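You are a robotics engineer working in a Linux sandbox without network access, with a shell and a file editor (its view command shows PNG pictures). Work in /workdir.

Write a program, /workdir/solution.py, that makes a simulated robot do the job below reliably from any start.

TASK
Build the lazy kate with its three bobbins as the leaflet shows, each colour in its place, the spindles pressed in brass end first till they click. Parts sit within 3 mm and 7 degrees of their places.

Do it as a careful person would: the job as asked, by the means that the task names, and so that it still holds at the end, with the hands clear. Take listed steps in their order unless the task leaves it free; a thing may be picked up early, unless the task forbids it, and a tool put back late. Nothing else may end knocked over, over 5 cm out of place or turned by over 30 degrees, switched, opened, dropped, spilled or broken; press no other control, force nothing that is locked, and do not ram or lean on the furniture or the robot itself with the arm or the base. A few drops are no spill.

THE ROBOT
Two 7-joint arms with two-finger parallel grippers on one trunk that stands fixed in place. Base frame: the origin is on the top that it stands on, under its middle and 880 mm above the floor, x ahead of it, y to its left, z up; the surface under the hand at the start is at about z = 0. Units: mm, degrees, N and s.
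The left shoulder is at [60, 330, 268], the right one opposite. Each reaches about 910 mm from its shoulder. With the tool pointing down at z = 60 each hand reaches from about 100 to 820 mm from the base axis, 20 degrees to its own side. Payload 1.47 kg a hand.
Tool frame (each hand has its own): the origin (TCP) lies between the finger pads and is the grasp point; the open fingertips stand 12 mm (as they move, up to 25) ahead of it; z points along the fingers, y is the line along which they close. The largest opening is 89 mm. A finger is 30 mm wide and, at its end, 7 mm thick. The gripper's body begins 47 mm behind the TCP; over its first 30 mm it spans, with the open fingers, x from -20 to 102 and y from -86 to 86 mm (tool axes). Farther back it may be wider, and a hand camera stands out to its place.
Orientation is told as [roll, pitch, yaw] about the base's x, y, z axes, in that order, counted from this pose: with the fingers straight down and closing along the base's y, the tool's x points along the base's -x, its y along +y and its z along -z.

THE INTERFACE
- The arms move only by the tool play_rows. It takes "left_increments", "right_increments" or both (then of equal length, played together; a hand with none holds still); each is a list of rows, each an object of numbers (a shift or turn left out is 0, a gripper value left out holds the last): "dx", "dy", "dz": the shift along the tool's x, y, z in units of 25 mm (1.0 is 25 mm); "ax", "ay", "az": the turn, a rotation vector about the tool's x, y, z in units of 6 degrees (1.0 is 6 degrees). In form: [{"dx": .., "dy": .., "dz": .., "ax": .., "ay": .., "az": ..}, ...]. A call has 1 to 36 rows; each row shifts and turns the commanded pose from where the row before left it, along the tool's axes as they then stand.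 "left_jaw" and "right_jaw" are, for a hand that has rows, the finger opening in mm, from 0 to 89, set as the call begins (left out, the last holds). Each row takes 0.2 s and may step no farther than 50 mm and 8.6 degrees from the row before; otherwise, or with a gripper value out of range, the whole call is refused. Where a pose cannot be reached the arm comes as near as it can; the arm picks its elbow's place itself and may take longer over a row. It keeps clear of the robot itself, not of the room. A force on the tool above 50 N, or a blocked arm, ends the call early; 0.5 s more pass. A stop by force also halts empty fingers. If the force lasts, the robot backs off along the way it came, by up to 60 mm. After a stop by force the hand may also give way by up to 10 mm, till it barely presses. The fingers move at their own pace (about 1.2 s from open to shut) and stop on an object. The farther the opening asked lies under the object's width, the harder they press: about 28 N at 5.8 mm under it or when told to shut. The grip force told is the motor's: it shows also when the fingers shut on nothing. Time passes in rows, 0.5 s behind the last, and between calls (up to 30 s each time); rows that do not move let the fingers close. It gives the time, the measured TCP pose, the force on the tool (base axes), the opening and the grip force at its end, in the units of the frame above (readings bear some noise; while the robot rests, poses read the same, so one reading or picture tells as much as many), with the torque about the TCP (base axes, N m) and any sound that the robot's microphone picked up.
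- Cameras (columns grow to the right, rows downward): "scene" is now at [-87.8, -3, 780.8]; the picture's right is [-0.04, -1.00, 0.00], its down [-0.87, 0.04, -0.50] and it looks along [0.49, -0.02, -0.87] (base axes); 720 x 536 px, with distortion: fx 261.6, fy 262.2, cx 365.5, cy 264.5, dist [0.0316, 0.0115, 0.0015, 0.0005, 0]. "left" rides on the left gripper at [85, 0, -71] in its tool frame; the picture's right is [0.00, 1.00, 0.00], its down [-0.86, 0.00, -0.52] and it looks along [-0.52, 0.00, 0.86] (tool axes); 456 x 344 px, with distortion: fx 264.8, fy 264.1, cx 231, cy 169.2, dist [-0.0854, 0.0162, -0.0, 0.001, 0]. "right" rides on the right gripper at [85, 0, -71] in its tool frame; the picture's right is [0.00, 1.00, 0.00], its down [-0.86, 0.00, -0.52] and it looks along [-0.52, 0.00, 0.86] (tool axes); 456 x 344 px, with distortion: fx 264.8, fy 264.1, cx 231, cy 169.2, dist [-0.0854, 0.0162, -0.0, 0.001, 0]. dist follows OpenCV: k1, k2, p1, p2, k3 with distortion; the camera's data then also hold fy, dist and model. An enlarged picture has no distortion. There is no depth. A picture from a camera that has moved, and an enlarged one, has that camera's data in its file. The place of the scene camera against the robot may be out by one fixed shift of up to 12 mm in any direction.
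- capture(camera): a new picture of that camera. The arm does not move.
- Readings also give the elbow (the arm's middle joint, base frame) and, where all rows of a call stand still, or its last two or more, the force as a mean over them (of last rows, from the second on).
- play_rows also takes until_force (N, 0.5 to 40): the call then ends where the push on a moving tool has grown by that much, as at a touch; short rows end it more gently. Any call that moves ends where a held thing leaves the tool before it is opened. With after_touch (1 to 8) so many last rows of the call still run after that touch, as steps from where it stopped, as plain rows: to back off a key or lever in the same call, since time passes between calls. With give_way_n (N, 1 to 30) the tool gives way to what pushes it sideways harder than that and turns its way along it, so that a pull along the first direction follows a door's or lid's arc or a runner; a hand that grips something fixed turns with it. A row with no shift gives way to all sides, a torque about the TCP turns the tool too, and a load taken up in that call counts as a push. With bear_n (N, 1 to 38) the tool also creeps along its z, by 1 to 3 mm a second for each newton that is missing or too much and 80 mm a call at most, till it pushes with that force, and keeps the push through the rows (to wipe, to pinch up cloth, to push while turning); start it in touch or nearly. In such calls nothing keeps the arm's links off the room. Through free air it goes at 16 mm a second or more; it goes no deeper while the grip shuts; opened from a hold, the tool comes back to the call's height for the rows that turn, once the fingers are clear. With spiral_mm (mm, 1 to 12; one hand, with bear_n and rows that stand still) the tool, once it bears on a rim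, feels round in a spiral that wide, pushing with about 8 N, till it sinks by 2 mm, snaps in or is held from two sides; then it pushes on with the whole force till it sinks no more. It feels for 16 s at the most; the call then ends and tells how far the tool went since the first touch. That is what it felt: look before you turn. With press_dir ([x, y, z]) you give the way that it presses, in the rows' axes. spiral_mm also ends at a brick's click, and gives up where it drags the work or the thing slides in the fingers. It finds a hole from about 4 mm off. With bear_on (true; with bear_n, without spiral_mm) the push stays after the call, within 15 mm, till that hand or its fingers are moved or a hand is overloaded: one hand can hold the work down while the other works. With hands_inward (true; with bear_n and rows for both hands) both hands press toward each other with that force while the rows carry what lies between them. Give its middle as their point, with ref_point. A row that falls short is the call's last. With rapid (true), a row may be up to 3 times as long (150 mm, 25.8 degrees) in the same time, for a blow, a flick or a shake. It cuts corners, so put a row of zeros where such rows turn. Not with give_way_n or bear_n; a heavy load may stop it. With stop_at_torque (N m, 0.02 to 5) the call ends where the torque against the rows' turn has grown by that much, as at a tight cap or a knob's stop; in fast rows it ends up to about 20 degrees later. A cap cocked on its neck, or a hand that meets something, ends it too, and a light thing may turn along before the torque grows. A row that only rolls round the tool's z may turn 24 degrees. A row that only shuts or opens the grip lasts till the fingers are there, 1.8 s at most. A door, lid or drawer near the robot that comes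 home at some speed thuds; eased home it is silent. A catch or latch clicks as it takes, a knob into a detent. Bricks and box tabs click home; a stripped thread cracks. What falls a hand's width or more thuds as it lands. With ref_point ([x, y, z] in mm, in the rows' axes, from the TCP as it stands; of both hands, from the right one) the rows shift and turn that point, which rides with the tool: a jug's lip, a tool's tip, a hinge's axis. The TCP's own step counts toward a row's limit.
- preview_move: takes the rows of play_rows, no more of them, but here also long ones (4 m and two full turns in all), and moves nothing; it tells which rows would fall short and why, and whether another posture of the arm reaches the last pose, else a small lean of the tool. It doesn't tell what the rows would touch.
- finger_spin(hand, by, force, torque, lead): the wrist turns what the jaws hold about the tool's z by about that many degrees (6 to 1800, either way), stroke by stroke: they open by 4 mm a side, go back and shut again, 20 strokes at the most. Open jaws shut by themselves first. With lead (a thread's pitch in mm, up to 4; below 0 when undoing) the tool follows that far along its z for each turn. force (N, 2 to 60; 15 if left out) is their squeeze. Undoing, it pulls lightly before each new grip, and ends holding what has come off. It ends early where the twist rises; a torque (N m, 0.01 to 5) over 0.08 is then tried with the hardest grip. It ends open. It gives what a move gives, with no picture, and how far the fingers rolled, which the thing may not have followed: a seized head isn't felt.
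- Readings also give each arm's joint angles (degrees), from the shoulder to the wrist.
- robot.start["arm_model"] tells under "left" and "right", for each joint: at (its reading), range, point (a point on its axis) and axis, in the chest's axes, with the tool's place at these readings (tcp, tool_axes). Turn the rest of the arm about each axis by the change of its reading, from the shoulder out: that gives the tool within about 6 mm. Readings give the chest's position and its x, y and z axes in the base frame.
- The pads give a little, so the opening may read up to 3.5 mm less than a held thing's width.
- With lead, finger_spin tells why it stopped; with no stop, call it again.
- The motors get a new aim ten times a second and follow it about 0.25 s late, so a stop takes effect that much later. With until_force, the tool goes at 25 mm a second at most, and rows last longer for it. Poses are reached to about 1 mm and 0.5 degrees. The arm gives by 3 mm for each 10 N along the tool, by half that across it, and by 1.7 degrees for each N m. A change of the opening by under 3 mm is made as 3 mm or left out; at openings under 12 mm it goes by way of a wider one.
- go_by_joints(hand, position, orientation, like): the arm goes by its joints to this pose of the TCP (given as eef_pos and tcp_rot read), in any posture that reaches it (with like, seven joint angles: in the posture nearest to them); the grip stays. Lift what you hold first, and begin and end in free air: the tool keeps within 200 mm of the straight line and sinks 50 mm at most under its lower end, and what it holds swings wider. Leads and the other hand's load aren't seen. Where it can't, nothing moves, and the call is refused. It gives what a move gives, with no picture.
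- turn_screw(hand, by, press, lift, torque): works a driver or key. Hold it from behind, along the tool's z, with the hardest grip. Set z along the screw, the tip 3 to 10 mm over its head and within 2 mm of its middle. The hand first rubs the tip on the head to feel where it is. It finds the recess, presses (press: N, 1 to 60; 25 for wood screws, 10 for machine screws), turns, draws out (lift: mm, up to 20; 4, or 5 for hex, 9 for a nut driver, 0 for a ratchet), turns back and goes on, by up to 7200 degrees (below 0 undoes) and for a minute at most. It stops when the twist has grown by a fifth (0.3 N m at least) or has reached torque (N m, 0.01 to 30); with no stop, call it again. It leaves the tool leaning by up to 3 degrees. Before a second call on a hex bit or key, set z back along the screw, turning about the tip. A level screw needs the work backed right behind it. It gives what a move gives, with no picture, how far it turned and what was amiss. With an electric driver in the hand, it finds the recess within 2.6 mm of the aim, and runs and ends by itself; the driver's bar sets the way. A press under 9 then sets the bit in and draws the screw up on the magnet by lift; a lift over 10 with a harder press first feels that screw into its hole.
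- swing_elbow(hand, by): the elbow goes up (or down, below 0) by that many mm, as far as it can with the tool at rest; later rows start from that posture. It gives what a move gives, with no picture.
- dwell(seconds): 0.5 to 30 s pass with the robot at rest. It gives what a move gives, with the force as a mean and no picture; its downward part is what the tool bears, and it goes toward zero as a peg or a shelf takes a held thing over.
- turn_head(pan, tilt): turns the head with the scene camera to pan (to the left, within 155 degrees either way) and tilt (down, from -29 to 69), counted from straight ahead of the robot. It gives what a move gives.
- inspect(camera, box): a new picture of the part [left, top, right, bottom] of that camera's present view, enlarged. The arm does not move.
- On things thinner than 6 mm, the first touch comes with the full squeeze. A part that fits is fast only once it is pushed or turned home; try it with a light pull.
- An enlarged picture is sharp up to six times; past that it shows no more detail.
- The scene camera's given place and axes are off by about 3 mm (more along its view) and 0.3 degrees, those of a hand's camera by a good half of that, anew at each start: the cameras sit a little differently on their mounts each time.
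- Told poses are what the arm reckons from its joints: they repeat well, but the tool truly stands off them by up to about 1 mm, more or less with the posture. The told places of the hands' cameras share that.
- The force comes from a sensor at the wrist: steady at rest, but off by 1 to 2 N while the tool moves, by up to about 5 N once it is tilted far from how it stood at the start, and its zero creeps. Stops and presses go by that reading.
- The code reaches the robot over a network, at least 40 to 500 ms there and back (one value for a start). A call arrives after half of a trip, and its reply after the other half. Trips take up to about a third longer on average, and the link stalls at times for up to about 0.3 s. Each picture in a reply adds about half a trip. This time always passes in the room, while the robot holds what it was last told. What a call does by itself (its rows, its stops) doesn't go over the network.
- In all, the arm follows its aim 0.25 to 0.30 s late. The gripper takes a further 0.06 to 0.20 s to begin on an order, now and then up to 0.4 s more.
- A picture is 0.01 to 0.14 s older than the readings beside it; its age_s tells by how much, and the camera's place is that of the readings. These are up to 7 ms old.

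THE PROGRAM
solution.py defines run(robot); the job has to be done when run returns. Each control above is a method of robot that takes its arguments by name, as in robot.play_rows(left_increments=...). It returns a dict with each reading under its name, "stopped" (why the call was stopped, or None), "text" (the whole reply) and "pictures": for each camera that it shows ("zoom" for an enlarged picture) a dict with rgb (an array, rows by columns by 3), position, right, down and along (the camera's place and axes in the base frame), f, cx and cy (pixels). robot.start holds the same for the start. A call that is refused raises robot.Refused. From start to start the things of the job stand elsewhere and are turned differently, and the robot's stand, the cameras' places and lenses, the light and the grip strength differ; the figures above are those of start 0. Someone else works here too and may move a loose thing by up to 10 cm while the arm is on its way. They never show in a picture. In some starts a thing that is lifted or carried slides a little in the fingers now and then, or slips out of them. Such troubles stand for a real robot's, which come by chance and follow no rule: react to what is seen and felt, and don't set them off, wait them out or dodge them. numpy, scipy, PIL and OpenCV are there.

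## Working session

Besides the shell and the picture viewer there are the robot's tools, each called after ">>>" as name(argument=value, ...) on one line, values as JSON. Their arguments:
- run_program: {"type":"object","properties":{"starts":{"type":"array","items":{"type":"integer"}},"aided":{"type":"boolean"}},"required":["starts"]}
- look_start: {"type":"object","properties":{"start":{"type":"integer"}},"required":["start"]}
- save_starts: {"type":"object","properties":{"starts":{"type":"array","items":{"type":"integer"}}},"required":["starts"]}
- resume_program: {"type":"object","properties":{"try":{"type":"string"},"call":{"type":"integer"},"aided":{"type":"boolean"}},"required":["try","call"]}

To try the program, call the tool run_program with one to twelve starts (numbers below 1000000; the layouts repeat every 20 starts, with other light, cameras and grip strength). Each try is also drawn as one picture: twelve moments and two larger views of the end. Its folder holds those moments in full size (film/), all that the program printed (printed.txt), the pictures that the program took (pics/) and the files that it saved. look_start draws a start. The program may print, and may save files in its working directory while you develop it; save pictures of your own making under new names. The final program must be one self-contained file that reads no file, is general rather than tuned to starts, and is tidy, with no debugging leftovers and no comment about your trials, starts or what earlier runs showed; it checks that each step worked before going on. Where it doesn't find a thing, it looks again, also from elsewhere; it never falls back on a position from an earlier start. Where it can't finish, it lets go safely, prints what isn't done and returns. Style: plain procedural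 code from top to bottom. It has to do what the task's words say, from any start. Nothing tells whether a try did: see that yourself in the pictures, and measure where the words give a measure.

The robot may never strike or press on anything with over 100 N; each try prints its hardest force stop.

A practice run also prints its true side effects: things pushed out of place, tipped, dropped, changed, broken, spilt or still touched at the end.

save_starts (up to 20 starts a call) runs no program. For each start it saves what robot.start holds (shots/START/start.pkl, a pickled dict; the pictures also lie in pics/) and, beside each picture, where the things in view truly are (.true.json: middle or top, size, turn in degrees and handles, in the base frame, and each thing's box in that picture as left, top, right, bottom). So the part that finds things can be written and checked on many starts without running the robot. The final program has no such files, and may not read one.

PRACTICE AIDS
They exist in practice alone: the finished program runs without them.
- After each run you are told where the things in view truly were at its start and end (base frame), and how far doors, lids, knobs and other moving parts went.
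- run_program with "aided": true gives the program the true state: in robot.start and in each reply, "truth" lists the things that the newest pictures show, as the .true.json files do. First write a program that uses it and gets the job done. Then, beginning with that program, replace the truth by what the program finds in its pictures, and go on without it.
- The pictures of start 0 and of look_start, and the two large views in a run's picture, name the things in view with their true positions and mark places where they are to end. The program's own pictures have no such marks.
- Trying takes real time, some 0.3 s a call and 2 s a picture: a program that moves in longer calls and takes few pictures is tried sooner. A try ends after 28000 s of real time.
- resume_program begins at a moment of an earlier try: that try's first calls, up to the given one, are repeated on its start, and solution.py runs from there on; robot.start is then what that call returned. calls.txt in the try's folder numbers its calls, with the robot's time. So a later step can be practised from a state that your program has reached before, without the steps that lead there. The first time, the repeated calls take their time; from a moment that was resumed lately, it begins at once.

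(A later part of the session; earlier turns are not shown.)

```bash
cd /workdir && cat dev/p1.py dev/p2.py
```

```text
"""Builds the lazy kate with its three bobbins as the leaflet shows.

The head camera finds the fixtures, the loose parts and the leaflet's colour order.
The hand cameras fit each part's edges before it is taken, while it is held and after
it is put on. Units are mm, degrees and N; a pose is a pair (position, rotation).
"""
import cv2
import numpy as np
from scipy.spatial.transform import Rotation

EYE = np.eye(3)
UP = EYE[2]
NOISE = np.random.default_rng(0).normal(size=(12, 900, 6))
STATE = {}


# ---------------------------------------------------------------- poses

def turn(axis, degrees):
    return Rotation.from_rotvec(np.multiply(axis, degrees), degrees=True).as_matrix()


def unit(v):
    return v / (np.linalg.norm(v, axis=-1, keepdims=True) + 1e-9)


def compose(a, b):
    return a[0] + a[1] @ b[0], a[1] @ b[1]


def invert(a):
    return -a[1].T @ a[0], a[1].T


def apply(pose, points):
    return pose[0] + np.asarray(points, float) @ pose[1].T


def raised(pose, by):
    return pose[0] + UP * by, pose[1]


def swung(pose, pivot, rotation):
    return pivot + rotation @ (pose[0] - pivot), rotation @ pose[1]


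def angle(a, b):
    return np.degrees(np.arccos(np.clip(unit(a) @ unit(b), -1, 1)))


def turn_onto(a, b):
    """The least rotation that takes the direction a to b."""
    return turn(unit(np.cross(a, b)), angle(a, b))


def grid(*axes):
    return np.stack(np.meshgrid(*axes, indexing="ij"), -1).reshape(-1, len(axes)).astype(float)


def span(low, high, step):
    return np.linspace(low, high, int(np.ceil(abs(high - low) / step)) + 1)


# ---------------------------------------------------------------- shapes
# A shape lies about its middle with z up as it is built in. It holds its edges
# (points with tangents), points on its skin, and what tells inside from outside.

def circle(radius, middle, u=EYE[0], v=EYE[1]):
    a = np.linspace(0, 2 * np.pi, int(12 + 1.3 * radius), endpoint=False)[:, None]
    return np.hstack([middle + radius * (np.cos(a) * u + np.sin(a) * v), np.cos(a) * v - np.sin(a) * u])


def line(a, b, step=4):
    a, b = np.array(a, float), np.array(b, float)
    count = max(int(np.linalg.norm(b - a) / step), 3)
    points = a + (b - a) * (np.arange(count)[:, None] + 0.5) / count
    return np.hstack([points, np.tile(unit(b - a), (count, 1))])


def frame_lines(x, y, z, corner=0, step=4, at=(0, 0, 0)):
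    sides = [line([s * x, corner - y, z], [s * x, y - corner, z], step) for s in (-1, 1)]
    sides += [line([corner - x, s * y, z], [x - corner, s * y, z], step) for s in (-1, 1)]
    return np.vstack(sides) + np.r_[at, 0, 0, 0]


def block_skin(low, high, step):
    points = grid(*[span(a, b, step) for a, b in zip(low, high)])
    return points[((points == low) | (points == high)).any(1)]


def lathe(outline, rims, walls=(), bulge=()):
    """A turned part: its outline (r, z), the corners that show as rims, its straight walls, its rounded part."""
    outline = np.array(outline, float)
    section = np.zeros((1700, 400), np.uint8)
    cv2.fillPoly(section, [np.round(outline * 10 + (0, 850)).astype(np.int32)], 1)
    skin = []
    for a, b in zip(outline, np.roll(outline, -1, 0)):
        for r, z in np.linspace(a, b, int(np.linalg.norm(b - a) / 4) + 1, endpoint=False):
            skin += [(r * np.cos(t), r * np.sin(t), z) for t in span(0, 2 * np.pi, 4 / (r + 1))[1:]]
    return dict(edges=np.vstack([circle(r, UP * z) for r, z in rims]), skin=np.array(skin), walls=walls,
                bulge=np.array([point[:3] for r, z in bulge for point in circle(r, UP * z)]),
                section=cv2.erode(section, np.ones((7, 7), np.uint8)), half=outline[:, 1].max(), step=4)


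def block(x, y, low, high, edges, step=4):
    skin = block_skin([-x, -y, low], [x, y, high], step)
    return dict(edges=np.vstack(edges), skin=skin, walls=(), bulge=(), box=([-x, -y, low], [x, y, high]),
                half=-low, step=step)


def make_shapes():
    pad = [(5.8, -4), (15.9, -4), (15.9, 4), (5.8, 4), (4.4, 2.6), (4.4, -2.6)]
    pulley = [(5.8, -8), (28, -8), (28, -4), (24, 0), (28, 4), (28, 8), (12.6, 8), (11.2, 6.6), (11.2, 3),
              (4.4, 3), (4.4, -6.6)]
    disc = [(12.6, -5.5), (28, -5.5), (28, 2.5), (25, 5.5), (4.4, 5.5), (4.4, 0.9), (5.8, -0.5), (11.2, -0.5),
            (11.2, -4.1)]
    core = [(5.8, -40), (10.9, -40), (10.9, 40), (5.8, 40), (4.4, 38.6), (4.4, -38.6)]
    knob = [(0, -13.5), (8.2, -13.5), (8.2, -8.3), (11.85, -3.4), (11.9, 5), (9.2, 10.5), (4.6, 13.5), (0, 13.5)]
    spindle = [(0, -78), (4, -78), (4, 50), (3, 50), (3, 76.5), (1.5, 78), (0, 78)]
    shapes = dict(
        pad=lathe(pad, pad[:4], [(15.9, -4, 4)]),
        pulley=lathe(pulley, pulley[:3] + pulley[4:7] + pulley[8:10], [(28, -8, -4), (28, 4, 8)]),
        disc=lathe(disc, disc[:5] + disc[6:8], [(28, -5.5, 2.5)]),
        core=lathe(core, core, [(10.9, -40, 40)]),
        knob=lathe(knob, [(8.2, -13.5), (4.9, -13.5)], [(8.2, -13.5, -8.2)], knob[2:-1]),
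        spindle=lathe(spindle, [(4, -78), (4, -58), (4, 50), (3, 76.5)], [(4, -78, 50), (3, 50, 76.5)]),
        bar=block(12, 105, -5, 5, [frame_lines(12, 105, z, 5) for z in (-5, 5)]
                  + [circle(3.5, [0, y, z]) for y in (-85, 0, 85) for z in (-5, 5)]),
        post=block(7, 10, -58.5, 31.5, [frame_lines(7, 10, z, 0, 2) for z in (-58.5, 31.5)]
                   + [line([x, y, -58], [x, y, 31]) for x in (-7, 7) for y in (-10, 10)]
                   + [circle(r, UP * 45, EYE[1], UP) for r in (9.7, 13.5)]),
        base=block(62.7, 125, -13, 13, [frame_lines(62.7, 125, 13, 12, 10), frame_lines(7.2, 10.2, 13, 0, 2, MORTISE)]
                   + [circle(4.3, hole + UP * 13) for hole in HOLES], 6),
        rack=block(15, 97.5, -10, 10, [frame_lines(15, 97.5, z, 4, 5) for z in (-10, 10)]),
        board=block(149, 439, -6, 6, [frame_lines(149, 439, 6, 0, 14)], 30),
        leaflet=block(148.5, 210, -0.5, 0.5, [frame_lines(148.5, 210, 0.5, 0, 8)], 10))
    shapes["post"]["skin"] = np.vstack([shapes["post"]["skin"], circle(13.5, UP * 45, EYE[1], UP)[:, :3]])
    for shape in shapes.values():
        shape["size"] = np.linalg.norm(shape["skin"], axis=1).max()
    return shapes


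HOLES = np.array([[20, 85, 0], [20, 0, 0], [20, -85, 0]])  # in the base, from left to right
MORTISE = np.array([-43.2, 0, 0])
SHAPES = make_shapes()


def is_inside(shape, points):
    if "box" in shape:
        return ((points > np.add(shape["box"][0], 0.3)) & (points < np.add(shape["box"][1], -0.3))).all(-1)
    column = np.clip(np.hypot(points[..., 0], points[..., 1]) * 10, 0, 399).astype(int)
    return shape["section"][np.clip(points[..., 2] * 10 + 850, 0, 1699).astype(int), column] > 0


def seen_edges(shape, eye):
    """The shape's edges and outlines that show from the point eye (in its own frame)."""
    edges = [shape["edges"]]
    for radius, low, high in shape["walls"]:
        side = np.arccos(min(radius / (np.hypot(*eye[:2]) + 1e-6), 1))
        for a in np.arctan2(eye[1], eye[0]) + np.array([-side, side]):
            x, y = radius * np.cos(a), radius * np.sin(a)
            edges.append(line([x, y, low], [x, y, high], 3))
    if len(shape["bulge"]):
        u, rays = unit(np.cross(eye, [0.31, 0.95, 0.02])), shape["bulge"] - eye
        flat = np.c_[rays @ u, rays @ np.cross(unit(eye), u)] / (rays @ unit(eye))[:, None]
        corners = shape["bulge"][cv2.convexHull(np.float32(1000 * flat), returnPoints=False).ravel()]
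        edges += [line(a, b)[1:2] for a, b in zip(corners, np.roll(corners, -1, 0))]
    edges = np.vstack(edges)
    rays = edges[:, None, :3] + unit(eye - edges[:, :3])[:, None] * np.geomspace(0.6, 90, 40)[:, None]
    return edges[~is_inside(shape, rays).any(1)]


# ---------------------------------------------------------------- pictures
# Colours as log red/green, log blue/green and log brightness, against the board's grey.

COLOURS = dict(
    board=[(0, 0, 0.1), (0, 0, -0.4)],
    table=[(-0.38, -0.08, 0.22), (-0.22, -0.06, 0.45), (-0.44, -0.09, -0.1)],
    cream=[(0.08, -0.16, 0.5), (0.08, -0.17, 0.1)],
    paper=[(0.02, -0.05, 0.45)],
    wood=[(0.23, -0.33, 0.2), (0.27, -0.42, -0.1)],
    walnut=[(0.37, -0.33, -0.3), (0.27, -0.2, -0.15), (0.35, -0.3, -0.8)],
    orange=[(0.5, -0.52, 0.2), (0.62, -0.7, -0.2)],
    brass=[(0.3, -0.85, -0.1)],
    purple=[(0.35, 0.48, 0), (0.4, 0.5, -0.5), (0.2, 0.3, 0.2)],
    teal=[(-0.58, -0.02, -0.05), (-0.85, -0.04, -0.5), (-0.42, 0, -0.2)],
    black=[(0, 0, -1.3)])
SWATCHES = np.array([c for tones in COLOURS.values() for c in tones], np.float32)
SWATCH_NAMES = np.array([name for name, tones in COLOURS.items() for _ in tones])


def log_colour(rgb):
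    r, g, b = cv2.split(np.log(rgb.astype(np.float32) + 8))
    return cv2.merge([r - g, b - g, (r + g + b) / 3])


def make_view(picture, pose, camera):
    """A picture with its camera, and maps of how clearly an edge runs in which direction."""
    lens = np.array([[picture["f"], 0, picture["cx"] - 0.5], [0, picture["f"], picture["cy"] - 0.5], [0, 0, 1]])
    image = cv2.GaussianBlur(picture["rgb"].astype(np.float32), (0, 0), 1)
    weighted = log_colour(image + 12) * np.float32([1.5, 1.5, 1])
    gx, gy = cv2.Sobel(weighted, -1, 1, 0, scale=1 / 8), cv2.Sobel(weighted, -1, 0, 1, scale=1 / 8)
    xx, yy, xy = (gx * gx).sum(2), (gy * gy).sum(2), (gx * gy).sum(2)
    level = cv2.dilate(xx + yy, np.ones((5, 5), np.uint8)) + 6 * np.median(xx + yy) + 0.006 ** 2
    return dict(camera=camera, told=pose, lens=lens, colour=log_colour(image),
                edges={0: cv2.merge([(xx - yy) / level, 2 * xy / level])})


def camera_pose(view):
    position, axes = compose(view["told"], STATE["mount_error"][view["camera"]])
    return position + STATE["bias"][view["camera"]], axes


def project(view, points):
    position, axes = invert(camera_pose(view))
    u, v, depth = cv2.split(cv2.transform(np.float32(points).reshape(1, -1, 3), view["lens"] @ np.c_[axes, position]))
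    depth = np.maximum(depth, 1)
    return cv2.merge([u / depth, v / depth]).reshape(*np.shape(points)[:-1], 2)


def on_level(view, pixels, z):
    """Where the rays of these pixels meet the height z."""
    position, axes = camera_pose(view)
    rays = np.c_[pixels, np.ones(len(pixels))] @ np.linalg.inv(view["lens"]).T @ axes.T
    return position + rays * ((z - position[2]) / np.minimum(rays[:, 2], -1e-3))[:, None]


def pixels_per_mm(view, point):
    return view["lens"][0, 0] / np.linalg.norm(point - camera_pose(view)[0])


def sample(image, pixels):
    return cv2.remap(image, np.float32(pixels), None, cv2.INTER_LINEAR)


def in_picture(view, pixels):
    height, width = view["colour"].shape[:2]
    u, v = pixels[..., 0], pixels[..., 1]
    return (u > 1) & (v > 1) & (u < width - 2) & (v < height - 5)


def set_grey(view):
    """Takes the grey of the board, which fills most of the room before the robot, as the camera's neutral colour."""
    pixels = grid(*[range(0, size, 4) for size in view["colour"].shape[1::-1]])
    colour = view["colour"][pixels[:, 1].astype(int), pixels[:, 0].astype(int)]
    near = (abs(on_level(view, pixels, 0)[:, :2] - (330, 0)) < (170, 450)).all(1) & (colour[:, 2] > 3.8)
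    STATE["grey"][view["camera"]] = np.median(colour[near & (abs(colour[:, :2] - (-0.04, 0)) < 0.2).all(1)], 0)


def scale_of(view):
    """A picture's pixels per mm on the table."""
    return pixels_per_mm(view, on_level(view, np.array([view["colour"].shape[1::-1]]) / 2, 0)[0])


def lighting(view, colour):
    """How sun and shade tint the bare board around each pixel."""
    step = int(8 * scale_of(view)) + 1
    coarse = colour[::step, ::step]
    ground = on_level(view, grid(*map(range, coarse.shape[:2]))[:, ::-1] * step, BOARD_TOP)
    bare = (abs(STATE["floor"][cells_of(ground)] - BOARD_TOP) < 1).reshape(coarse.shape[:2])
    bare &= (abs(coarse) < (0.25, 0.3, 1)).all(-1)
    tint = np.zeros_like(coarse)
    for row, column in np.ndindex(bare.shape):
        near = np.s_[max(row - 5, 0):row + 6, max(column - 5, 0):column + 6]
        if bare[near].sum() > 25:
            tint[row, column] = np.median(coarse[near][bare[near]], 0)
    return cv2.resize(tint, colour.shape[1::-1])


def colour_mask(view, *names):
    if "swatch" not in view:
        colour = (view["colour"] - STATE["grey"][view["camera"]]).astype(np.float32)
        if "leaflet" in STATE["fixtures"]:
            colour -= lighting(view, colour)
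        weights = np.float32([1, 1, 0.08])
        view["swatch"] = np.argmin([((colour - s) ** 2) @ weights for s in SWATCHES], 0)
    return np.isin(SWATCH_NAMES, names)[view["swatch"]].astype(np.float32)


def silhouettes(view, things, grow=2):
    mask = np.zeros(view["colour"].shape[:2], np.uint8)
    for thing in things:
        pixels = project(view, apply(thing["pose"], SHAPES[thing["kind"]]["skin"]))
        hull = cv2.convexHull(np.clip(pixels, -3000, 3000).round().astype(np.int32))
        cv2.fillPoly(mask, [hull], 1)
        cv2.polylines(mask, [hull], True, 1, 1 + int(2 * grow * pixels_per_mm(view, thing["pose"][0])))
    return mask > 0


# ---------------------------------------------------------------- fitting shapes to pictures

USUAL_EDGES = {kind: len(seen_edges(shape, np.array([250, 150, 500]))) for kind, shape in SHAPES.items()}


def template(view, kind, pose):
    """The points of a shape's visible edges, with the direction that each has in the picture."""
    edges = seen_edges(SHAPES[kind], apply(invert(pose), camera_pose(view)[0]))
    pixels = project(view, apply(pose, edges[:, :3]))
    along = project(view, apply(pose, edges[:, :3] + 0.1 * edges[:, 3:])) - pixels
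    double = 2 * np.arctan2(along[:, 1], along[:, 0])
    return edges[:, :3], -np.float32(np.c_[np.cos(double), np.sin(double)]), in_picture(view, pixels)


def edge_score(view, points, directions, blur):
    """How well each column of points lies on edges of these directions, from -1 to 1."""
    level = int(np.clip(np.log2(max(blur * pixels_per_mm(view, points[0, 0]), 0.5)) + 1, 0, 5))
    if level not in view["edges"]:
        sigma = 2.0 ** (level - 1)
        view["edges"][level] = cv2.GaussianBlur(view["edges"][0], (0, 0), sigma) * np.hypot(1, sigma / 1.3)
    seen = sample(view["edges"][level], project(view, points))
    return (directions[:, 0] @ seen[..., 0] + directions[:, 1] @ seen[..., 1]) / len(points)


def placed_points(positions, rotations, points):
    """Each point (rows) under each pose (columns)."""
    poses = np.dstack([np.broadcast_to(rotations, (len(positions), 3, 3)), positions]).reshape(-1, 4)
    return (np.float32(np.c_[points, np.ones(len(points))]) @ np.float32(poses.T)).reshape(len(points), -1, 3)


def spindle_marks(view, positions, rotations):
    """For each pose, how clearly a spindle's brass stands out from its shaft, and its shaft shines against its flanks."""
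    axis = project(view, placed_points(positions, rotations, grid([0], [0], span(-75, 70, 4))))
    side = unit((axis[-1] - axis[0])[:, ::-1] * (1, -1)) * pixels_per_mm(view, positions[0])
    left, *middle, right = (sample(view["colour"], axis + side * by) for by in (-6.5, -2, 0, 2, 6.5))
    middle = np.mean(middle, 0)
    yellow, shine = middle @ (-0.5, -1, 0), (middle - np.maximum(left, right))[6:, :, 2]
    return np.clip((yellow[:4].mean(0) - yellow[6:].mean(0) - 0.06) / 0.4, 0, 1), np.clip(shine / 0.35, 0, 1).mean(0)


def with_gloss(score, view, kind, positions, rotations):
    """Edge scores; for a lying spindle, whose edges are faint, they count along with its marks."""
    if kind != "spindle" or abs(np.reshape(rotations, (-1, 9))[0, 8]) > 0.5 or any(STATE["held"].values()):
        return score
    brass, shine = spindle_marks(view, positions, rotations)
    return np.maximum(0.5 * score + 0.45 * shine * (0.4 + 0.6 * brass), score)


def fit(views, kind, pose, spread, axes=EYE, resting=False, stiffness=0.0, pivot=None):
    """The pose near this one that lies best on the pictures' edges, and its score.

    spread is how far it may be off along and about the given axes, which run through its
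    middle or the pivot. A resting thing takes its height from what it lies on.
    """
    shape, spread = SHAPES[kind], np.array(spread, float)
    free = spread > 0
    count = (120, 120, 150, 300, 500, 700, 900)[free.sum()]
    mean, root, best = np.zeros(6), np.diag(spread), pose
    for noise in NOISE:
        trials = mean + noise[:count] @ root.T
        trials[0] = mean
        turns = Rotation.from_rotvec(trials[:, 3:] @ axes.T, degrees=True).as_matrix()
        positions, rotations = swung(pose, pose[0] if pivot is None else pivot, turns)
        positions += trials[:, :3] @ axes.T
        if resting:
            positions[:, 2] = resting_height(kind, positions, rotations, not spread[3:5].any())
        best = positions[0], rotations[0]
        scatter = (positions + rotations @ shape["skin"][0]).std(0).max()
        if scatter < 0.04:
            break
        score = -stiffness * (trials[:, free] ** 2 / spread[free] ** 2).sum(1)
        for view in views:
            points, directions, shown = template(view, kind, best)
            if shown.sum() > 10:
                points = placed_points(positions, rotations, points[shown])
                on_edges = edge_score(view, points, directions[shown], max(0.4 * scatter, 0.12))
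                score = score + with_gloss(on_edges, view, kind, positions, rotations) / len(views)
        elite = trials[np.argsort(score)[-count // 12:]]
        mean = elite.mean(0)
        values, vectors = np.linalg.eigh(1.3 * np.cov(elite.T) + 0.06 * root @ root.T)
        root = vectors * np.sqrt(np.maximum(values, 0))
    return best, np.mean([match(view, kind, best) for view in views])


def match(view, kind, pose):
    """How well a shape lies on a picture's edges; a pose that explains more of them counts for more."""
    points, directions, shown = template(view, kind, pose)
    if shown.sum() <= 10:
        return 0.0
    score = edge_score(view, apply(pose, points[shown])[:, None], directions[shown], 0.25)
    return with_gloss(score * min(shown.sum() / USUAL_EDGES[kind], 1.3) ** 0.45, view, kind, pose[0][None], pose[1])[0]
```

```bash
cd /workdir && cat dev/p3.py
```

```text
# ---------------------------------------------------------------- the room as a map of heights
# A thing is a dict with its kind, colour and pose.

CELL = 2
CORNER = (-100, -900)
CELLS = (500, 900)
BOARD_TOP = 12


def all_things():
    """Everything known that stands on the board or the table."""
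    return [thing for kind, thing in STATE["fixtures"].items() if kind != "board"] + STATE["built"] + STATE["loose"]


def cells_of(points):
    return tuple(np.clip((points[..., i] - CORNER[i]) / CELL + 0.5, 0, CELLS[i] - 1).astype(np.int32) for i in (0, 1))


def spread_out(heights, by):
    disc = cv2.getStructuringElement(cv2.MORPH_ELLIPSE, (2 * int(abs(by) / CELL) + 1,) * 2)
    return cv2.dilate(heights, disc) if by > 0 else cv2.erode(heights, disc)


def height_map(things):
    heights = np.zeros(CELLS, np.float32)
    for thing in things:
        points = apply(thing["pose"], SHAPES[thing["kind"]]["skin"])
        layer, outline = np.zeros(CELLS, np.float32), np.zeros(CELLS, np.uint8)
        index = cells_of(points)
        np.maximum.at(layer, index, points[:, 2])
        cv2.fillPoly(outline, [cv2.convexHull(np.c_[index[1], index[0]].astype(np.int32))], 1)
        size = int(SHAPES[thing["kind"]]["step"] / CELL) + 3 | 1
        heights = np.maximum(heights, cv2.dilate(layer, np.ones((size, size), np.uint8)) * outline)
    return heights


def lay_floor():
    """The heights that loose parts can lie on."""
    tops = [thing for kind, thing in STATE["fixtures"].items() if kind != "leaflet"]
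    STATE["floor"] = spread_out(height_map(tops), -2)


def resting_height(kind, positions, rotations, level):
    """How high a shape's middle lies in each pose: borne by its middle if level, else by any of its skin."""
    skin = SHAPES[kind]["skin"]
    points = placed_points(positions * 0, rotations, skin[::len(skin) // 160 * 2 + 1])
    return (STATE["floor"][cells_of(np.float32(positions) + points * (0.7 if level else 1))] - points[..., 2]).max(0)


def edging(view):
    """The board's wooden edging in a picture."""
    band = np.zeros(view["colour"].shape[:2], np.uint8)
    if "board" in STATE["fixtures"]:
        pose = STATE["fixtures"]["board"]["pose"]
        for points in (apply(pose, SHAPES["board"]["edges"][:, :3] - UP * depth) for depth in (0, 9)):
            outline = cv2.convexHull(np.clip(project(view, points), -3000, 3000).astype(np.int32))
            cv2.polylines(band, [outline], True, 1, int(14 * pixels_per_mm(view, pose[0])) + 1)
    return band > 0


def map_clutter(views):
    """How high unknown things may stand on each spot: up to where the ground shows behind them."""
    spots = np.c_[grid(range(CELLS[0]), range(CELLS[1])) * CELL + CORNER, STATE["floor"].ravel()]
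    heights = np.full(len(spots), np.inf)
    for view in views:
        strange = (colour_mask(view, "board", "table") == 0) & ~silhouettes(view, all_things(), 3) & ~edging(view)
        strange = cv2.morphologyEx(np.float32(strange), cv2.MORPH_OPEN, np.ones((3, 3)))
        strange = cv2.morphologyEx(strange, cv2.MORPH_CLOSE, np.ones((7, 7)))
        index = np.flatnonzero(in_picture(view, project(view, spots)))
        own, rise = np.full(len(spots), np.inf), 0
        while len(index) and rise < 150:
            own[index] = rise
            u, v = np.clip(project(view, spots[index] + UP * rise), 0, np.array(strange.shape[::-1]) - 1).astype(int).T
            index, rise = index[strange[v, u] > 0], rise + 5
        heights = np.minimum(heights, own)
    heights = np.where(np.isfinite(heights) & (heights > 10), spots[:, 2] + heights - 5, 0)
    STATE["clutter"] = heights.reshape(CELLS).astype(np.float32)


# ---------------------------------------------------------------- finding things

def attitudes(tilts, headings, spins=(0,)):
    """Rotations that lean a shape by each tilt toward each heading."""
    return [turn(UP, heading) @ turn(EYE[1], tilt) @ turn(UP, spin)
            for tilt in tilts for heading in headings for spin in spins]


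def around(step, end=360):
    return range(0, end, step)


SQUARE = attitudes([0], range(-15, 16, 3))
FLAT = attitudes([0], [0]) + attitudes([22], around(45))
STEEP = attitudes([45], around(30)) + attitudes([68, 90], around(20))
OVERTURNED = attitudes([135, 158], around(30)) + attitudes([112], around(20))
# For each kind: its colours (None: its own), its usual and its rarer ways of lying, the step of
# the search, and how far its middle may be from the nearest spot of its colour.
LOOKS = dict(
    base=(["walnut"], SQUARE, [], 6, 0),
    board=(["board"], SQUARE, [], 12, 0),
    rack=(["wood"], SQUARE, [], 5, 6),
    leaflet=(["paper", "board", "cream"], attitudes([-61], range(-15, 16, 3)), [], 8, 30),
    spindle=(["brass", "wood", "orange"], FLAT[:1] + attitudes([90], around(3)),
             attitudes([75, 105], around(3)), 3, 3),
    pad=(["cream", "paper"], FLAT, STEEP, 2.5, 6),
    pulley=(None, FLAT + attitudes([180], [0]), STEEP + OVERTURNED, 3, 6),
    core=(None, FLAT[:1] + attitudes([90], around(8, 180)), attitudes([45, 70], around(10)), 3, 3),
    disc=(None, FLAT + attitudes([180], [0]), STEEP + OVERTURNED, 3, 6),
    bar=(["walnut"], attitudes([0], around(3, 180)), attitudes([10, 25], around(4), [90]), 4, 5),
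    knob=(["wood"], FLAT[:1] + attitudes([90], around(20)) + attitudes([145], around(30)),
          attitudes([180], [0]), 2.5, 2),
    post=(["wood"], attitudes([90], around(6), (0, 90)),
          attitudes([0], around(20, 180)) + attitudes([72, 108], around(8)), 4, 3))


def colour_points(kind):
    """Points of a shape that show its colour."""
    skin = SHAPES[kind]["skin"]
    skin = skin[skin[:, 2] < dict(spindle=-59, post=31).get(kind, np.inf)]
    middle = skin.mean(0)
    return middle + 0.85 * (skin[::len(skin) // 80 * 2 + 1] - middle)


def colour_share(view, kind, mask, positions, rotation):
    """How much of a shape shows its colour in each position."""
    pixels = project(view, placed_points(positions, rotation, colour_points(kind)))
    share = sample(mask, pixels).sum(0) / np.maximum(in_picture(view, pixels).sum(0), 0.6 * len(pixels))
    return np.minimum(share, 1.5 * spindle_marks(view, positions, rotation)[0]) if kind == "spindle" else share


def quality(view, thing):
    """How well a thing shows in a picture where it is believed to be, from 0 to about 1."""
    if thing.get("racked"):
        return match(view, thing["kind"], thing["pose"])
    mask = colour_mask(view, *(LOOKS[thing["kind"]][0] or [thing["colour"]]))
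    share = colour_share(view, thing["kind"], mask, thing["pose"][0][None], thing["pose"][1])[0]
    return match(view, thing["kind"], thing["pose"]) * min(1, 0.2 + share / 0.7)


def rough_guesses(view, kind, colour, known, rotations, area=None):
    """Tries the kind in each rotation on every unexplained spot of its colour; the best come first."""
    names, _, _, step, reach = LOOKS[kind]
    mask = colour_mask(view, *(names or [colour]))
    scale = scale_of(view)
    spots = mask * ~silhouettes(view, known, 1)
    thin, thick = (cv2.morphologyEx(spots, cv2.MORPH_OPEN, np.ones((int(size * scale) + 1,) * 2)) for size in (3, 13))
    spots = np.where(edging(view) & (names is not None), thick, thin)
    spots = cv2.dilate(spots, np.ones((int(2 * reach * scale) + 1,) * 2))
    pixels = grid(*[np.arange(0, size, step * scale) for size in mask.shape[::-1]])
    pixels = pixels[spots[pixels[:, 1].astype(int), pixels[:, 0].astype(int)] > 0]
    ground = on_level(view, pixels, 130 if kind == "leaflet" else 20)[:, :2]
    if area is None:
        inside = ~STATE["foreign"][cells_of(ground)]
    else:
        inside = ((ground > area[0]) & (ground < area[1])).all(1)
    pixels, patches = pixels[inside], (ground[inside] // (30 * step)) @ (1000, 1)
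    middle, guesses = colour_points(kind).mean(0), []
    for patch in np.unique(patches):
        seeds = pixels[patches == patch]
        for rotation in rotations:
            anchor, level = rotation @ middle, tilt_of(kind, rotation) < 0.5
            positions = on_level(view, seeds, 20) - anchor
            for _ in range(2):
                positions[:, 2] = resting_height(kind, positions, rotation, level)
                positions = on_level(view, seeds, positions[:, 2] + anchor[2]) - anchor
            share = colour_share(view, kind, mask, positions, rotation)
            if share.max() < 0.35:
                continue
            keep = np.argsort(-share)[:np.clip((share > share.max() - 0.25).sum(), 1, 300)]
            points, directions, shown = template(view, kind, (positions[keep[0]], rotation))
            if shown.sum() > 10:
                score = edge_score(view, placed_points(positions[keep], rotation, points), directions, 0.6 * step)
                score = with_gloss(score, view, kind, positions[keep], rotation) * np.minimum(1, 0.2 + share[keep] / 0.7)
                guesses.append((score.max(), (positions[keep[score.argmax()]], rotation)))
    return sorted(guesses, key=lambda guess: -guess[0])


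def levelled(kind, rotation):
    """The nearest way in which a thing would stand or lie on a flat top."""
    if "box" in SHAPES[kind]:
        axis = rotation[:, abs(rotation[2]).argmax()]
    else:
        axis = rotation[:, 2] if abs(rotation[2, 2]) > 0.7 else unit(UP - rotation[2, 2] * rotation[:, 2])
    return turn_onto(axis * np.sign(axis[2]), UP) @ rotation


def tilt_of(kind, rotation):
    """By how much a thing leans from that."""
    return np.degrees(Rotation.from_matrix(levelled(kind, rotation) @ rotation.T).magnitude())


def settle(view, thing, slack):
    """A thing fitted on what it lies on: as on a flat top or, if that fits clearly better, leaning."""
    kind, pose = thing["kind"], thing["pose"]
    size, options = SHAPES[kind]["size"], []
    swing = 0 if abs(pose[1][2, 2]) > 0.9999 and "box" not in SHAPES[kind] else 60 * slack / size
    if tilt_of(kind, pose[1]) < 0.5:
        pose, _ = fit([view], kind, pose, [slack, slack, 0, 0, 0, swing], resting=True)
        options.append(dict(thing, pose=pose, quality=quality(view, dict(thing, pose=pose))))
    if not options or 0.15 < options[0]["quality"] < 0.6 and kind != "knob":
        lean = min(300 / size, 8)
        pose, _ = fit([view], kind, pose, [slack, slack, 0, lean, lean, swing], resting=True)
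        if tilt_of(kind, pose[1]) > 0.8 * lean:
            options.append(dict(thing, pose=pose, quality=quality(view, dict(thing, pose=pose)) - 0.06))
        elif not options:
            return settle(view, dict(thing, pose=(pose[0], levelled(kind, pose[1]))), slack)
    best = max(options, key=lambda option: option["quality"])
    return dict(best, quality=best["quality"] - 0.05 * (best["pose"][1][2, 2] < -0.5))


def candidates(view, kind, colour, known, count, rare=False):
    """The best guesses for so many things of a kind, each fitted."""
    tried = []
    for score, pose in rough_guesses(view, kind, colour, known, LOOKS[kind][2 if rare else 1]):
        near = [other for other in tried if np.linalg.norm(other[0] - pose[0]) < 25]
        shown = in_picture(view, project(view, apply(pose, SHAPES[kind]["skin"]))).mean()
        if score > 0.12 and shown > 0.6 and len(near) < 3 and len(tried) < 3 + 3 * count:
            tried.append(pose)
    return [settle(view, dict(kind=kind, colour=colour, pose=pose), 0.7 * LOOKS[kind][3]) for pose in tried]


def overlap(a, b):
    """Whether two things would take up the same room."""
    if np.linalg.norm(a["pose"][0] - b["pose"][0]) > SHAPES[a["kind"]]["size"] + SHAPES[b["kind"]]["size"]:
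        return False
    return any(is_inside(SHAPES[one["kind"]], apply(compose(invert(one["pose"]), other["pose"]),
                                                    0.8 * SHAPES[other["kind"]]["skin"])).mean() > 0.1
               for one, other in ((a, b), (b, a)))


def is_free(thing, others):
    """Whether a part could be there: not on foreign ground nor in one of the others, though a spindle may lie across them."""
    others = [other for other in others if (other["kind"] == "spindle") == (thing["kind"] == "spindle")]
    return not STATE["foreign"][cells_of(thing["pose"][0])] and not any(overlap(thing, other) for other in others)


def missing_parts():
    """The (kind, colour) pairs of the parts that are neither built in nor known to lie somewhere."""
    missing = list(STATE["parts"])
    for thing in STATE["built"] + STATE["loose"]:
        missing.remove((thing["kind"], thing["colour"]))
    return missing


def find_parts(views):
    """Adds to the loose parts those of the missing ones that the pictures show."""
    for rare, least in ((False, 0.45), (False, 0.3), (True, 0.3)):
        found, missing = [], missing_parts()
        for kind, colour in sorted(set(missing), key=str):
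            alike = ["leaflet"] + dict(bar=[] if rare else ["base"]).get(kind, ["rack"])
            known = STATE["built"] + STATE["loose"] + STATE["mistaken"] + [STATE["fixtures"][name] for name in alike]
            for view in views:
                found += candidates(view, kind, colour, known, missing.count((kind, colour)), rare)
        for thing in sorted(found, key=lambda one: -one["quality"]):
            if thing["quality"] > least and (thing["kind"], thing["colour"]) in missing_parts():
                if is_free(thing, all_things() + STATE["mistaken"]):
                    STATE["loose"].append(thing)


def find_racked(views):
    """Adds those of the missing spindles, and the post, that stand in the rack."""
    rack = STATE["fixtures"]["rack"]["pose"]
    for kind in ("post", "spindle"):
        slots = apply(rack, [[0, y, SHAPES[kind]["half"] - 6] for y in span(-90, 90, 1.5)])
        scores = np.zeros((len(views), len(slots)))
        for row, view in zip(scores, views):
            for part in np.array_split(np.arange(len(slots)), 6):
                points, directions, _ = template(view, kind, (slots[part].mean(0), rack[1]))
                row[part] = edge_score(view, placed_points(slots[part], rack[1], points), directions, 1)
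        for _ in range(missing_parts().count((kind, None))):
            for thing in STATE["loose"] + STATE["mistaken"]:
                scores[:, np.linalg.norm(slots - thing["pose"][0], axis=1) < 36] = -1
            view, slot = np.unravel_index(scores.argmax(), scores.shape)
            pose, score = fit([views[view]], kind, (slots[slot], rack[1]), [0.7, 1, 0, 0.5, 0, 0], rack[1], stiffness=0.005)
            if score > 0.25:
                STATE["loose"].append(dict(kind=kind, colour=None, pose=pose, quality=score, racked=True))


def find_fixtures(view):
    """Finds the base, the board under it, the rack and the leaflet behind them; tells whether all are there."""
    fixtures = STATE["fixtures"] = {}
    STATE["floor"] = np.full(CELLS, BOARD_TOP, np.float32)
    area = np.array([[70, -720], [640, 720]])
    for kind in ("base", "board", "rack", "leaflet"):
        step, found = LOOKS[kind][3], []
        if kind == "board":
            base = fixtures["base"]["pose"]
            guesses = [(apply(base, [x, 0, -19]), base[1]) for x in (60, 75, 90)]
        else:
            guesses = [pose for _, pose in rough_guesses(view, kind, None, all_things(), LOOKS[kind][1], area)[:4]]
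        for pose in guesses:
            spread = np.array([step, step, 0, 0, 0, 1.5])
            pose, _ = fit([view], kind, pose, spread, resting=kind == "leaflet")
            pose, _ = fit([view], kind, pose, spread / 4, resting=kind == "leaflet")
            found.append(dict(kind=kind, colour=None, pose=pose))
        fixtures[kind] = max(found, key=lambda thing: quality(view, thing), default=None)
        if not found or quality(view, fixtures[kind]) < 0.27:
            return False
        if kind == "board":
            area = fixtures["board"]["pose"][0][:2] + np.array([[-160, -440], [160, 440]])
        if kind == "rack":
            lay_floor()
            area = fixtures["board"]["pose"][0][:2] + np.array([[170, -450], [350, 450]])
    return True


def colour_order(view):
    """The bobbins' colours from left to right in the leaflet's picture of the finished kate."""
    panel = grid(span(-140, -72, 1), span(-45, 85, 1), [0.5])
    pixels = project(view, apply(STATE["fixtures"]["leaflet"]["pose"], panel))[None]
    weights = {colour: sample(colour_mask(view, colour), pixels)[0] for colour in ("teal", "orange", "purple")}
    if min(weight.sum() for weight in weights.values()) < 15:
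        return None
    return sorted(weights, key=lambda colour: -np.median(panel[weights[colour] > 0.5, 1]))
```

```bash
cd /workdir && sed -n 1,380p dev/p5.py
```

```text
# ---------------------------------------------------------------- getting to know the room

def calibrate(hand):
    """Corrects a hand camera's mount from three looks at the base; gives the base's pose as this hand finds it."""
    base, marks, sightings = STATE["fixtures"]["base"]["pose"], SHAPES["base"]["edges"][:, :3], []
    for yaw in (0, 80, 160):
        move(hand, *route(hand, (base[0] + UP * 150, tool_rotation(0, 0, yaw * SIDES[hand]))), opening=89)
        view = look(hand)
        if yaw == 0:
            set_grey(view)
        pose, _ = fit([view], "base", base, [8, 8, 0, 0, 0, 1])
        pose, score = fit([view], "base", pose, [1.5, 1.5, 2, 0.4, 0.4, 0.3])
        pixels = project(view, apply(pose, marks))
        if score > 0.25:
            sightings.append((view, in_picture(view, pixels), pixels))
    if len(sightings) < 2:
        raise Mishap(f"the {hand} hand's camera doesn't see the base")

    def misses(values):
        STATE["mount_error"][hand] = values[:3], turn(values[3:6], 1)
        guess = base[0] + (*values[6:8], 0), turn(UP, values[8]) @ base[1]
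        return guess, np.concatenate([(project(view, apply(guess, marks)) - pixels)[shown].ravel()
                                      for view, shown, pixels in sightings])

    usual, start = np.array([2, 2, 2, 0.2, 0.2, 0.2, 20, 20, 3]), misses(np.zeros(9))[1]
    slopes = np.array([misses(change)[1] - start for change in np.diag(usual / 4)]).T * 4
    return misses(-usual * np.linalg.solve(slopes.T @ slopes + 15 * np.eye(9), slopes.T @ start))[0]


def see_fixtures():
    """Finds the fixtures with the head camera, turning the head if need be."""
    for pan, tilt in ((0, 58), (0, 50), (15, 60), (-15, 60)):
        ask("turn_head", pan=pan, tilt=tilt)
        note_camera("scene")
        view = look("scene", grid((100, 680), (-600, 600), (0, 200)))
        set_grey(view)
        if find_fixtures(view):
            return view
    raise Mishap("the base, the rack or the leaflet isn't to be seen")


def learn_room():
    """Finds the fixtures, brings all cameras into agreement on the base, and reads the leaflet's colour order."""
    for hand in SIDES:
        note_camera(hand)
        park(hand)
    view = see_fixtures()
    found = {"scene": STATE["fixtures"]["base"]["pose"]}
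    for hand in SIDES:
        found[hand] = calibrate(hand)
        park(hand)
    base = (found["left"][0] + found["right"][0]) / 2, Rotation.from_matrix([found[h][1] for h in SIDES]).mean().as_matrix()
    STATE["bias"] = {camera: base[0] - pose[0] for camera, pose in found.items()}
    STATE["aim"] = {hand: tool_pose(hand) for hand in SIDES}
    if not find_fixtures(view):
        see_fixtures()
    STATE["fixtures"]["base"]["pose"] = base
    lay_floor()
    STATE["foreign"] = cv2.distanceTransform(np.uint8(STATE["floor"] == 0), cv2.DIST_L2, 3) * CELL > 140
    leaflet = STATE["fixtures"]["leaflet"]
    for margin in (10, 60):
        order = colour_order(look("scene", apply(leaflet["pose"], SHAPES["leaflet"]["skin"]), margin))
        if order:
            return order
    raise Mishap("the leaflet's colours can't be read")


def still_there(views, thing):
    """Whether the pictures show a loose part where it was, or what is built hides that place."""
    for view in views:
        pixels = project(view, apply(thing["pose"], colour_points(thing["kind"])))
        if in_picture(view, pixels).mean() > 0.7:
            if quality(view, thing) > 0.35 or refit(view, thing, 2.5)["quality"] > 0.3:
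                return True
            if sample(np.float32(silhouettes(view, STATE["built"])), pixels[None]).mean() > 0.3:
                return True
    return False


def follow_base(view):
    """Notes where the base stands, if it has been pushed aside with all that is built on it."""
    base, edges = STATE["fixtures"]["base"], []
    things, old = [base] + STATE["built"], base["pose"]
    for thing in things:
        own = seen_edges(SHAPES[thing["kind"]], apply(invert(thing["pose"]), camera_pose(view)[0]))
        pose = compose(invert(old), thing["pose"])
        edges.append(np.c_[apply(pose, own[:, :3]), own[:, 3:] @ pose[1].T])
    SHAPES["kate"], USUAL_EDGES["kate"] = dict(SHAPES["base"], edges=np.vstack(edges)), len(np.vstack(edges))
    seen, _ = fit([view], "kate", old, [6, 6, 0, 0, 0, 2])
    seen, score = fit([view], "kate", seen, [1, 1, 0, 0, 0, 0.3])
    new = compose(seen, base.setdefault("view_error", compose(invert(seen), old)))
    if score > 0.1 and np.linalg.norm(apply(new, HOLES) - apply(old, HOLES), axis=1).max() > 2:
        for thing in things:
            thing["pose"] = compose(new, (thing.get("place", np.zeros(3)), EYE))
            thing.pop("found", None)
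        lay_floor()


def survey():
    """Brings the base, the loose parts and the clutter up to date from the head camera, with the hands aside."""
    for hand in SIDES:
        park(hand)
    middle = STATE["fixtures"]["board"]["pose"][0][1]
    views = [look("scene", grid((130, 620), (middle + y - 215, middle + y + 215), [0])) for y in (430, 0, -430)]
    follow_base(views[1])
    STATE["loose"] = [thing for thing in STATE["loose"] if still_there(views, thing)]
    find_racked(views)
    find_parts(views)
    map_clutter(views)


def parts_for(job):
    return [thing for thing in STATE["loose"] if (thing["kind"], thing["colour"]) == (job["kind"], job["colour"])]


def search_with_hands(job):
    """Looks for a job's part with the hand cameras, where the head camera may not see it."""
    STATE["mistaken"] = []
    for x, y, yaw in ((380, 0, 170), (330, 130, 90), (300, 380, 90), (480, 300, 60), (220, 520, 90)):
        for hand, side in SIDES.items():
            pose = np.array([x, y * side, 270.0]), tool_rotation(0, 0, yaw * side)
            park(OTHER[hand])
            if in_reach(hand, *route(hand, pose)):
                move(hand, *route(hand, pose), opening=89)
                find_parts([look(hand)])
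            if parts_for(job):
                return


# ---------------------------------------------------------------- taking a part

RODS = ("spindle", "core", "post")
SYMMETRIC = ("pad", "core", "bar")
GRIP_HEIGHTS = dict(spindle=36, core=36, post=17.5, knob=1.5)  # along a part's axis, as it is put on
LYING_GRIP_HEIGHTS = dict(spindle=-14, core=-17, post=-36)  # these leave room for the other hand
SLANTS = dict(post=-20)  # leaning the hand keeps it clear of the knobs
HOVER = 82
ASIDE = 70  # the cost of a grip that is only good for laying a part down elsewhere


def slant_of(grip):
    """By how much a held part's top leans toward the hand's camera."""
    return np.degrees(np.arctan2(grip[0, 2], -grip[2, 2]))


def needs_other_hand(kind, slant):
    return abs(slant) > 120 or (kind in RODS and abs(slant) > 52)


def slant_cost(kind, slant):
    """How awkward it is to put on a part that is held at this slant."""
    if abs(slant) <= 36:
        return abs(slant - SLANTS.get(kind, 0)) * (1 if kind in SLANTS else 0.25)
    if kind in RODS:
        return 20 + 0.25 * abs(slant + 90) if -125 < slant < -55 else np.inf
    if kind in ("pulley", "disc", "knob") and abs(slant) > 150:
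        return 20 + 0.25 * (180 - abs(slant))
    return 0.25 * slant if 0 < slant < 82 and kind != "bar" else np.inf


def grip_at(kind, rotation, height):
    """The grip at this height of a part that is so turned in the tool's frame, its width and the depth of its bite."""
    skin, point = SHAPES[kind]["skin"], UP * height
    near = (skin[abs(skin[:, 2] - height) < 12] - point) @ rotation.T
    width = 2 * near[:, 1].max()
    thickness = SHAPES[kind]["half"] - height * np.sign(rotation[2, 2]) if abs(rotation[2, 2]) > 0.7 else near[:, 2].max()
    bite = min(thickness - 1, fingertips(width))
    return (UP * (fingertips(width) - bite) - rotation @ point, rotation), width, bite


def grip_places(kind, slant):
    """Where along a part and along the fingers' width it may be gripped, each with a cost."""
    if kind not in RODS or not needs_other_hand(kind, slant):
        return [(GRIP_HEIGHTS.get(kind, 0), shift, 0.6 * abs(shift)) for shift in (0, -8, 8)]
    best, half = LYING_GRIP_HEIGHTS[kind], SHAPES[kind]["half"]
    heights = [height for height in best + np.arange(-48, 80, 12) if 9 - half < height < GRIP_HEIGHTS[kind] + 12]
    return [(height, 0, 0.2 * abs(height - best) + ASIDE * (height > best)) for height in heights]


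def possible_grips(thing):
    """Ways to hold a part from above as it lies, each with a cost."""
    kind, (position, rotation) = thing["kind"], thing["pose"]
    ways = [(rotation, 0)] + [(rotation @ turn(EYE[0], 180), 0)] * (kind in SYMMETRIC)
    if kind == "knob" and rotation[2, 2] < 0.9:
        ways.append((EYE, ASIDE))
    for own, extra in ways:
        level = np.degrees(np.arctan2(own[2, 1], own[2, 0]))
        spins = dict(bar=(90, 270), post=around(90)).get(kind, level + np.array(around(10)))
        for across in (own @ turn(UP, spin)[:, 1] for spin in spins):
            closing = across if abs(across[2]) > 0.12 else unit(across * (1, 1, 0))
            for pitch in range(-50, 51, 10) if abs(closing[2]) < 0.4 else ():
                along = turn(closing, pitch) @ unit(closing * closing[2] - UP)
                held = np.array([np.cross(closing, along), closing, along]) @ own
                awkward = extra + min(slant_cost(kind, slant_of(held)), ASIDE)
                lean = 0.05 * abs(pitch) + max(abs(pitch) - 30, 0) + 20 * abs(closing[2])
                for height, shift, off in grip_places(kind, slant_of(held)) if awkward < 2 * ASIDE else ():
                    grip, width, bite = grip_at(kind, held, height)
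                    yield dict(pose=compose((position, own), invert((grip[0] + (shift, 0, 0), held))),
                               part=(position, own), width=width, bite=bite, aside=max(awkward, off) >= ASIDE,
                               cost=awkward + lean + off + 30 * (kind == "post" and width < 17))


def grip_plans(thing):
    """The grips for which there is room, for either hand, the best first."""
    grips, best = list(possible_grips(thing)), {}
    known = known_heights(without=thing)
    maps = spread_out(known, 2), spread_out(known, 9), spread_out(STATE["clutter"], 4)
    for width in {round(grip["width"]) for grip in grips}:
        group = [grip for grip in grips if round(grip["width"]) == width]
        for spare in (16, 8):
            needs = lifts(gripper_points(width + spare, width), [grip["pose"] for grip in group], *maps)
            for grip, hard, near, unknown in zip(group, *needs):
                rise, key = max(hard + 1, 0), tuple(grip["pose"][1].round(2).ravel())
                cost = grip["cost"] + 2 * rise - spare + 0.6 * min(max(near - rise, 0), 15)
                cost += 0.5 * min(max(unknown - rise, 0), 100)
                fits = rise < max(0.55 * grip["bite"], 1.5 if thing["kind"] == "spindle" else 3)
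                if fits and (key not in best or cost < best[key]["cost"]):
                    best[key] = dict(grip, pose=raised(grip["pose"], rise), opening=width + spare, cost=cost)
    plans = [dict(plan, hand=hand) for plan in best.values() for hand in SIDES]
    for plan in plans:
        plan["cost"] += hand_cost(plan["hand"], plan["pose"]) + 25 * sum(is_like(plan, one) for one in thing.get("failed", []))
        plan["cost"] -= 5 * is_close(STATE["aim"][plan["hand"]], raised(plan["pose"], HOVER))
    return sorted(plans, key=lambda plan: plan["cost"])


def hand_cost(hand, pose):
    """How much a hand has to cross over, turn its wrist, fold its arm or be woken for a pose."""
    yaw, now = (lean_and_yaw(hand, rotation)[1] * SIDES[hand] for rotation in (pose[1], STATE["aim"][hand][1]))
    crossing, wrist = max(-SIDES[hand] * pose[0][1], 0), apply(pose, -247 * UP)
    cramp = max(210 - min(np.linalg.norm((wrist - shoulder)[:2]) for shoulder in SHOULDERS.values()), 0)
    return (0.06 * crossing + 0.8 * cramp + 0.025 * abs(yaw - 60) + 0.02 * abs(yaw - now) + 4 * STATE["parked"][hand]
            + 1000 * (not -25 < yaw < 285))


def is_like(plan, other):
    return plan["hand"] == other["hand"] and angle(plan["pose"][1][:, 0], other["pose"][1][:, 0]) < 28


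def is_close(pose, other):
    shift, twist = compose(invert(pose), other)
    return np.linalg.norm(shift) < 18 and Rotation.from_matrix(twist).magnitude() < 0.3


def first_in_reach(plans, above, refused):
    """The best plan whose pose the hand reaches from that far above; the others that were tried join the refused."""
    limit = len(refused) + 14
    for plan in plans:
        if len(refused) < limit and not any(is_like(plan, other) for other in refused):
            hand, hover = plan["hand"], raised(plan["pose"], above)
            park(OTHER[hand])
            if in_reach(hand, *([hover] if is_close(STATE["aim"][hand], hover) else route(hand, hover)), plan["pose"]):
                return plan
            refused.append(plan)
    return None


def refit(view, thing, slack):
    if not thing.get("racked"):
        return settle(view, thing, slack)
    pose, score = fit([view], thing["kind"], thing["pose"], [slack, slack, 0, 0.7, 0.7, 0], stiffness=0.01)
    return dict(thing, pose=pose, quality=score)


def fit_in_two(views, thing):
    """A part fitted to two pictures: as it seemed to rest or, if that fits clearly better, on whatever it may lie."""
    kind, pose = thing["kind"], thing["pose"]
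    sight = unit(camera_pose(views[0])[0] - pose[0])
    axes = turn_onto(UP, sight)
    guesses = [fit(views, kind, (pose[0] + sight * by, pose[1]), [2.5, 2.5, 6, 7, 7, 3], axes)[0] for by in (0, 9, 20)]
    free = [fit(views, kind, guess, [1, 1, 2, 2, 2, 1], axes)[0] for guess in guesses + [pose]]
    poses = [fit(views, kind, pose, [1, 1, 0, 0, 0, 1])[0]] + free
    sunk = np.array([0] + [max(resting_height(kind, one[0][None], one[1], False)[0] - one[0][2], 0) for one in free])
    scores = np.array([np.mean([quality(view, dict(thing, pose=one)) for view in views]) for one in poses]) * (sunk < 5)
    scores[0] += 0.04
    best = scores.argmax()
    return dict(thing, pose=raised(poses[best], sunk[best]), quality=scores[best])


def look_from_aside(hand, thing):
    """A second view of a part, from a little to the side where the hand has more room."""
    here, heights = STATE["aim"][hand], spread_out(np.maximum(known_heights(), STATE["clutter"]), 12)
    ways = [[compose(here, (EYE[1] * by, EYE)) for by in span(0, end, 9)] for end in (50, -50)]
    needs = [max(lifts(hand_points(hand), poses, heights)[0].max() + 8, 0) for poses in ways]
    side = np.argmin([need + 0.1 * abs(poses[-1][0][1]) for need, poses in zip(needs, ways)])
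    move(hand, raised(here, needs[side]), raised(ways[side][-1], needs[side]), tolerance=np.inf)
    return look(hand, apply(thing["pose"], SHAPES[thing["kind"]]["skin"]), 25)


def look_closely(hand, thing):
    """Finds a part anew with the hand's camera: at its place, else anywhere in view."""
    kind, colour = thing["kind"], thing["colour"]
    others = [other for other in all_things() if other is not thing]
    known = [other for other in others if other["kind"] not in ("base", "rack") or kind in ("bar", "knob", "post")]
    skin, marks = apply(thing["pose"], SHAPES[kind]["skin"]), apply(thing["pose"], colour_points(kind))
    view, here = look(hand, skin, 22), STATE["aim"][hand]
    if not thing.get("racked") and in_picture(view, project(view, marks)).mean() < 0.7:
        move(hand, *route(hand, (np.r_[marks.mean(0)[:2], here[0][2] + 20], here[1])), tolerance=np.inf)
        view = look(hand, skin, 22)
    found = [(refit(view, thing, 2 if thing.get("racked") else 4), view)]
    if thing.get("racked") and found[0][0]["quality"] > 0.3:
        return thing.update(found[0][0])
    for wide, rare, enough in ((False, False, 0.45), (True, False, 0.4), (True, True, 0.2)):
        view = look(hand) if wide and not rare else view
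        found += [(guess, view) for guess in candidates(view, kind, colour, known, 1, rare) if is_free(guess, others)]
        best, seen_in = max(found, key=lambda one: one[0]["quality"])
        if best["quality"] > enough:
            break
    plain = tilt_of(kind, best["pose"][1]) < 0.5 and best["quality"] > 0.42 and kind not in INTO_BASE
    if not plain and best["quality"] > 0.2:
        best = fit_in_two([seen_in, look_from_aside(hand, best)], dict(best, measured=True))
    if best["quality"] < 0.3:
        raise doubt(thing, f"the {kind} isn't where it was")
    moved = np.linalg.norm(best["pose"][0] - thing["pose"][0]) > 25
    thing.update(best, racked=best.get("racked", False), refused=[] if moved else thing["refused"])


def forget(thing):
    STATE["loose"] = [other for other in STATE["loose"] if other is not thing]


def doubt(thing, why):
    """The mishap of not getting at a part. After a second one it counts as something else, and the part is sought anew."""
    thing["doubts"] = thing.get("doubts", 0) + 1
    if thing["doubts"] > 1:
        forget(thing)
        STATE["mistaken"].append(thing)
    return Mishap(why)


def close_on(hand, thing, pose, width):
    """Shuts the fingers on a part that lies in this pose, which centres it between them; tells whether they hold it."""
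    set_fingers(hand, width - 8)
    if not -5 < reading(hand, "width") - width < 4:
        return False
    position, rotation = compose(invert(tool_pose(hand)), pose)
    if "box" in SHAPES[thing["kind"]]:
        across = rotation[:, abs(rotation[1]).argmax()]
    else:
        across = EYE[1] - rotation[1, 2] * rotation[:, 2]
    grip = position * (1, 0, 1), turn_onto(across * np.sign(across[1]), EYE[1]) @ rotation
    STATE["held"][hand] = dict(kind=thing["kind"], colour=thing["colour"], width=width, grip=grip)
    return True


def take(thing):
    """Picks a loose part up; gives the hand that holds it."""
    thing.update(refused=[], measured=False)
    for looks in range(5):
        plan = first_in_reach(grip_plans(thing), HOVER, thing["refused"])
        if not plan:
            raise doubt(thing, f"no hand finds room at the {thing['kind']} and reaches it")
        hand, hover = plan["hand"], raised(plan["pose"], HOVER)
        if looks and is_close(STATE["aim"][hand], hover):
            break
        try:
            travel(hand, hover, plan["opening"])
            if thing["measured"]:
                break
            look_closely(hand, thing)
        except Mishap:
            thing.setdefault("failed", []).append(plan)
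            raise
    else:
        raise Mishap(f"the {thing['kind']} is seen differently from each side")
    move(hand, hover, opening=plan["opening"], tolerance=2.5)
    left = feel_to(hand, plan["pose"], 5)
    if STATE["reading"]["stopped"]:
        follow(hand, [raised(STATE["aim"][hand], 0.7)])
    held = left < (12 if thing["kind"] == "spindle" else 4) and close_on(hand, thing, plan["part"], plan["width"])
    if not held:
        thing.setdefault("failed", []).append(plan)
        set_fingers(hand, plan["opening"])
    else:
        forget(thing)
    lift(hand, hover[0][2])
    if not held:
        raise Mishap(f"the fingers didn't get the {thing['kind']}")
    if plan["aside"]:
```

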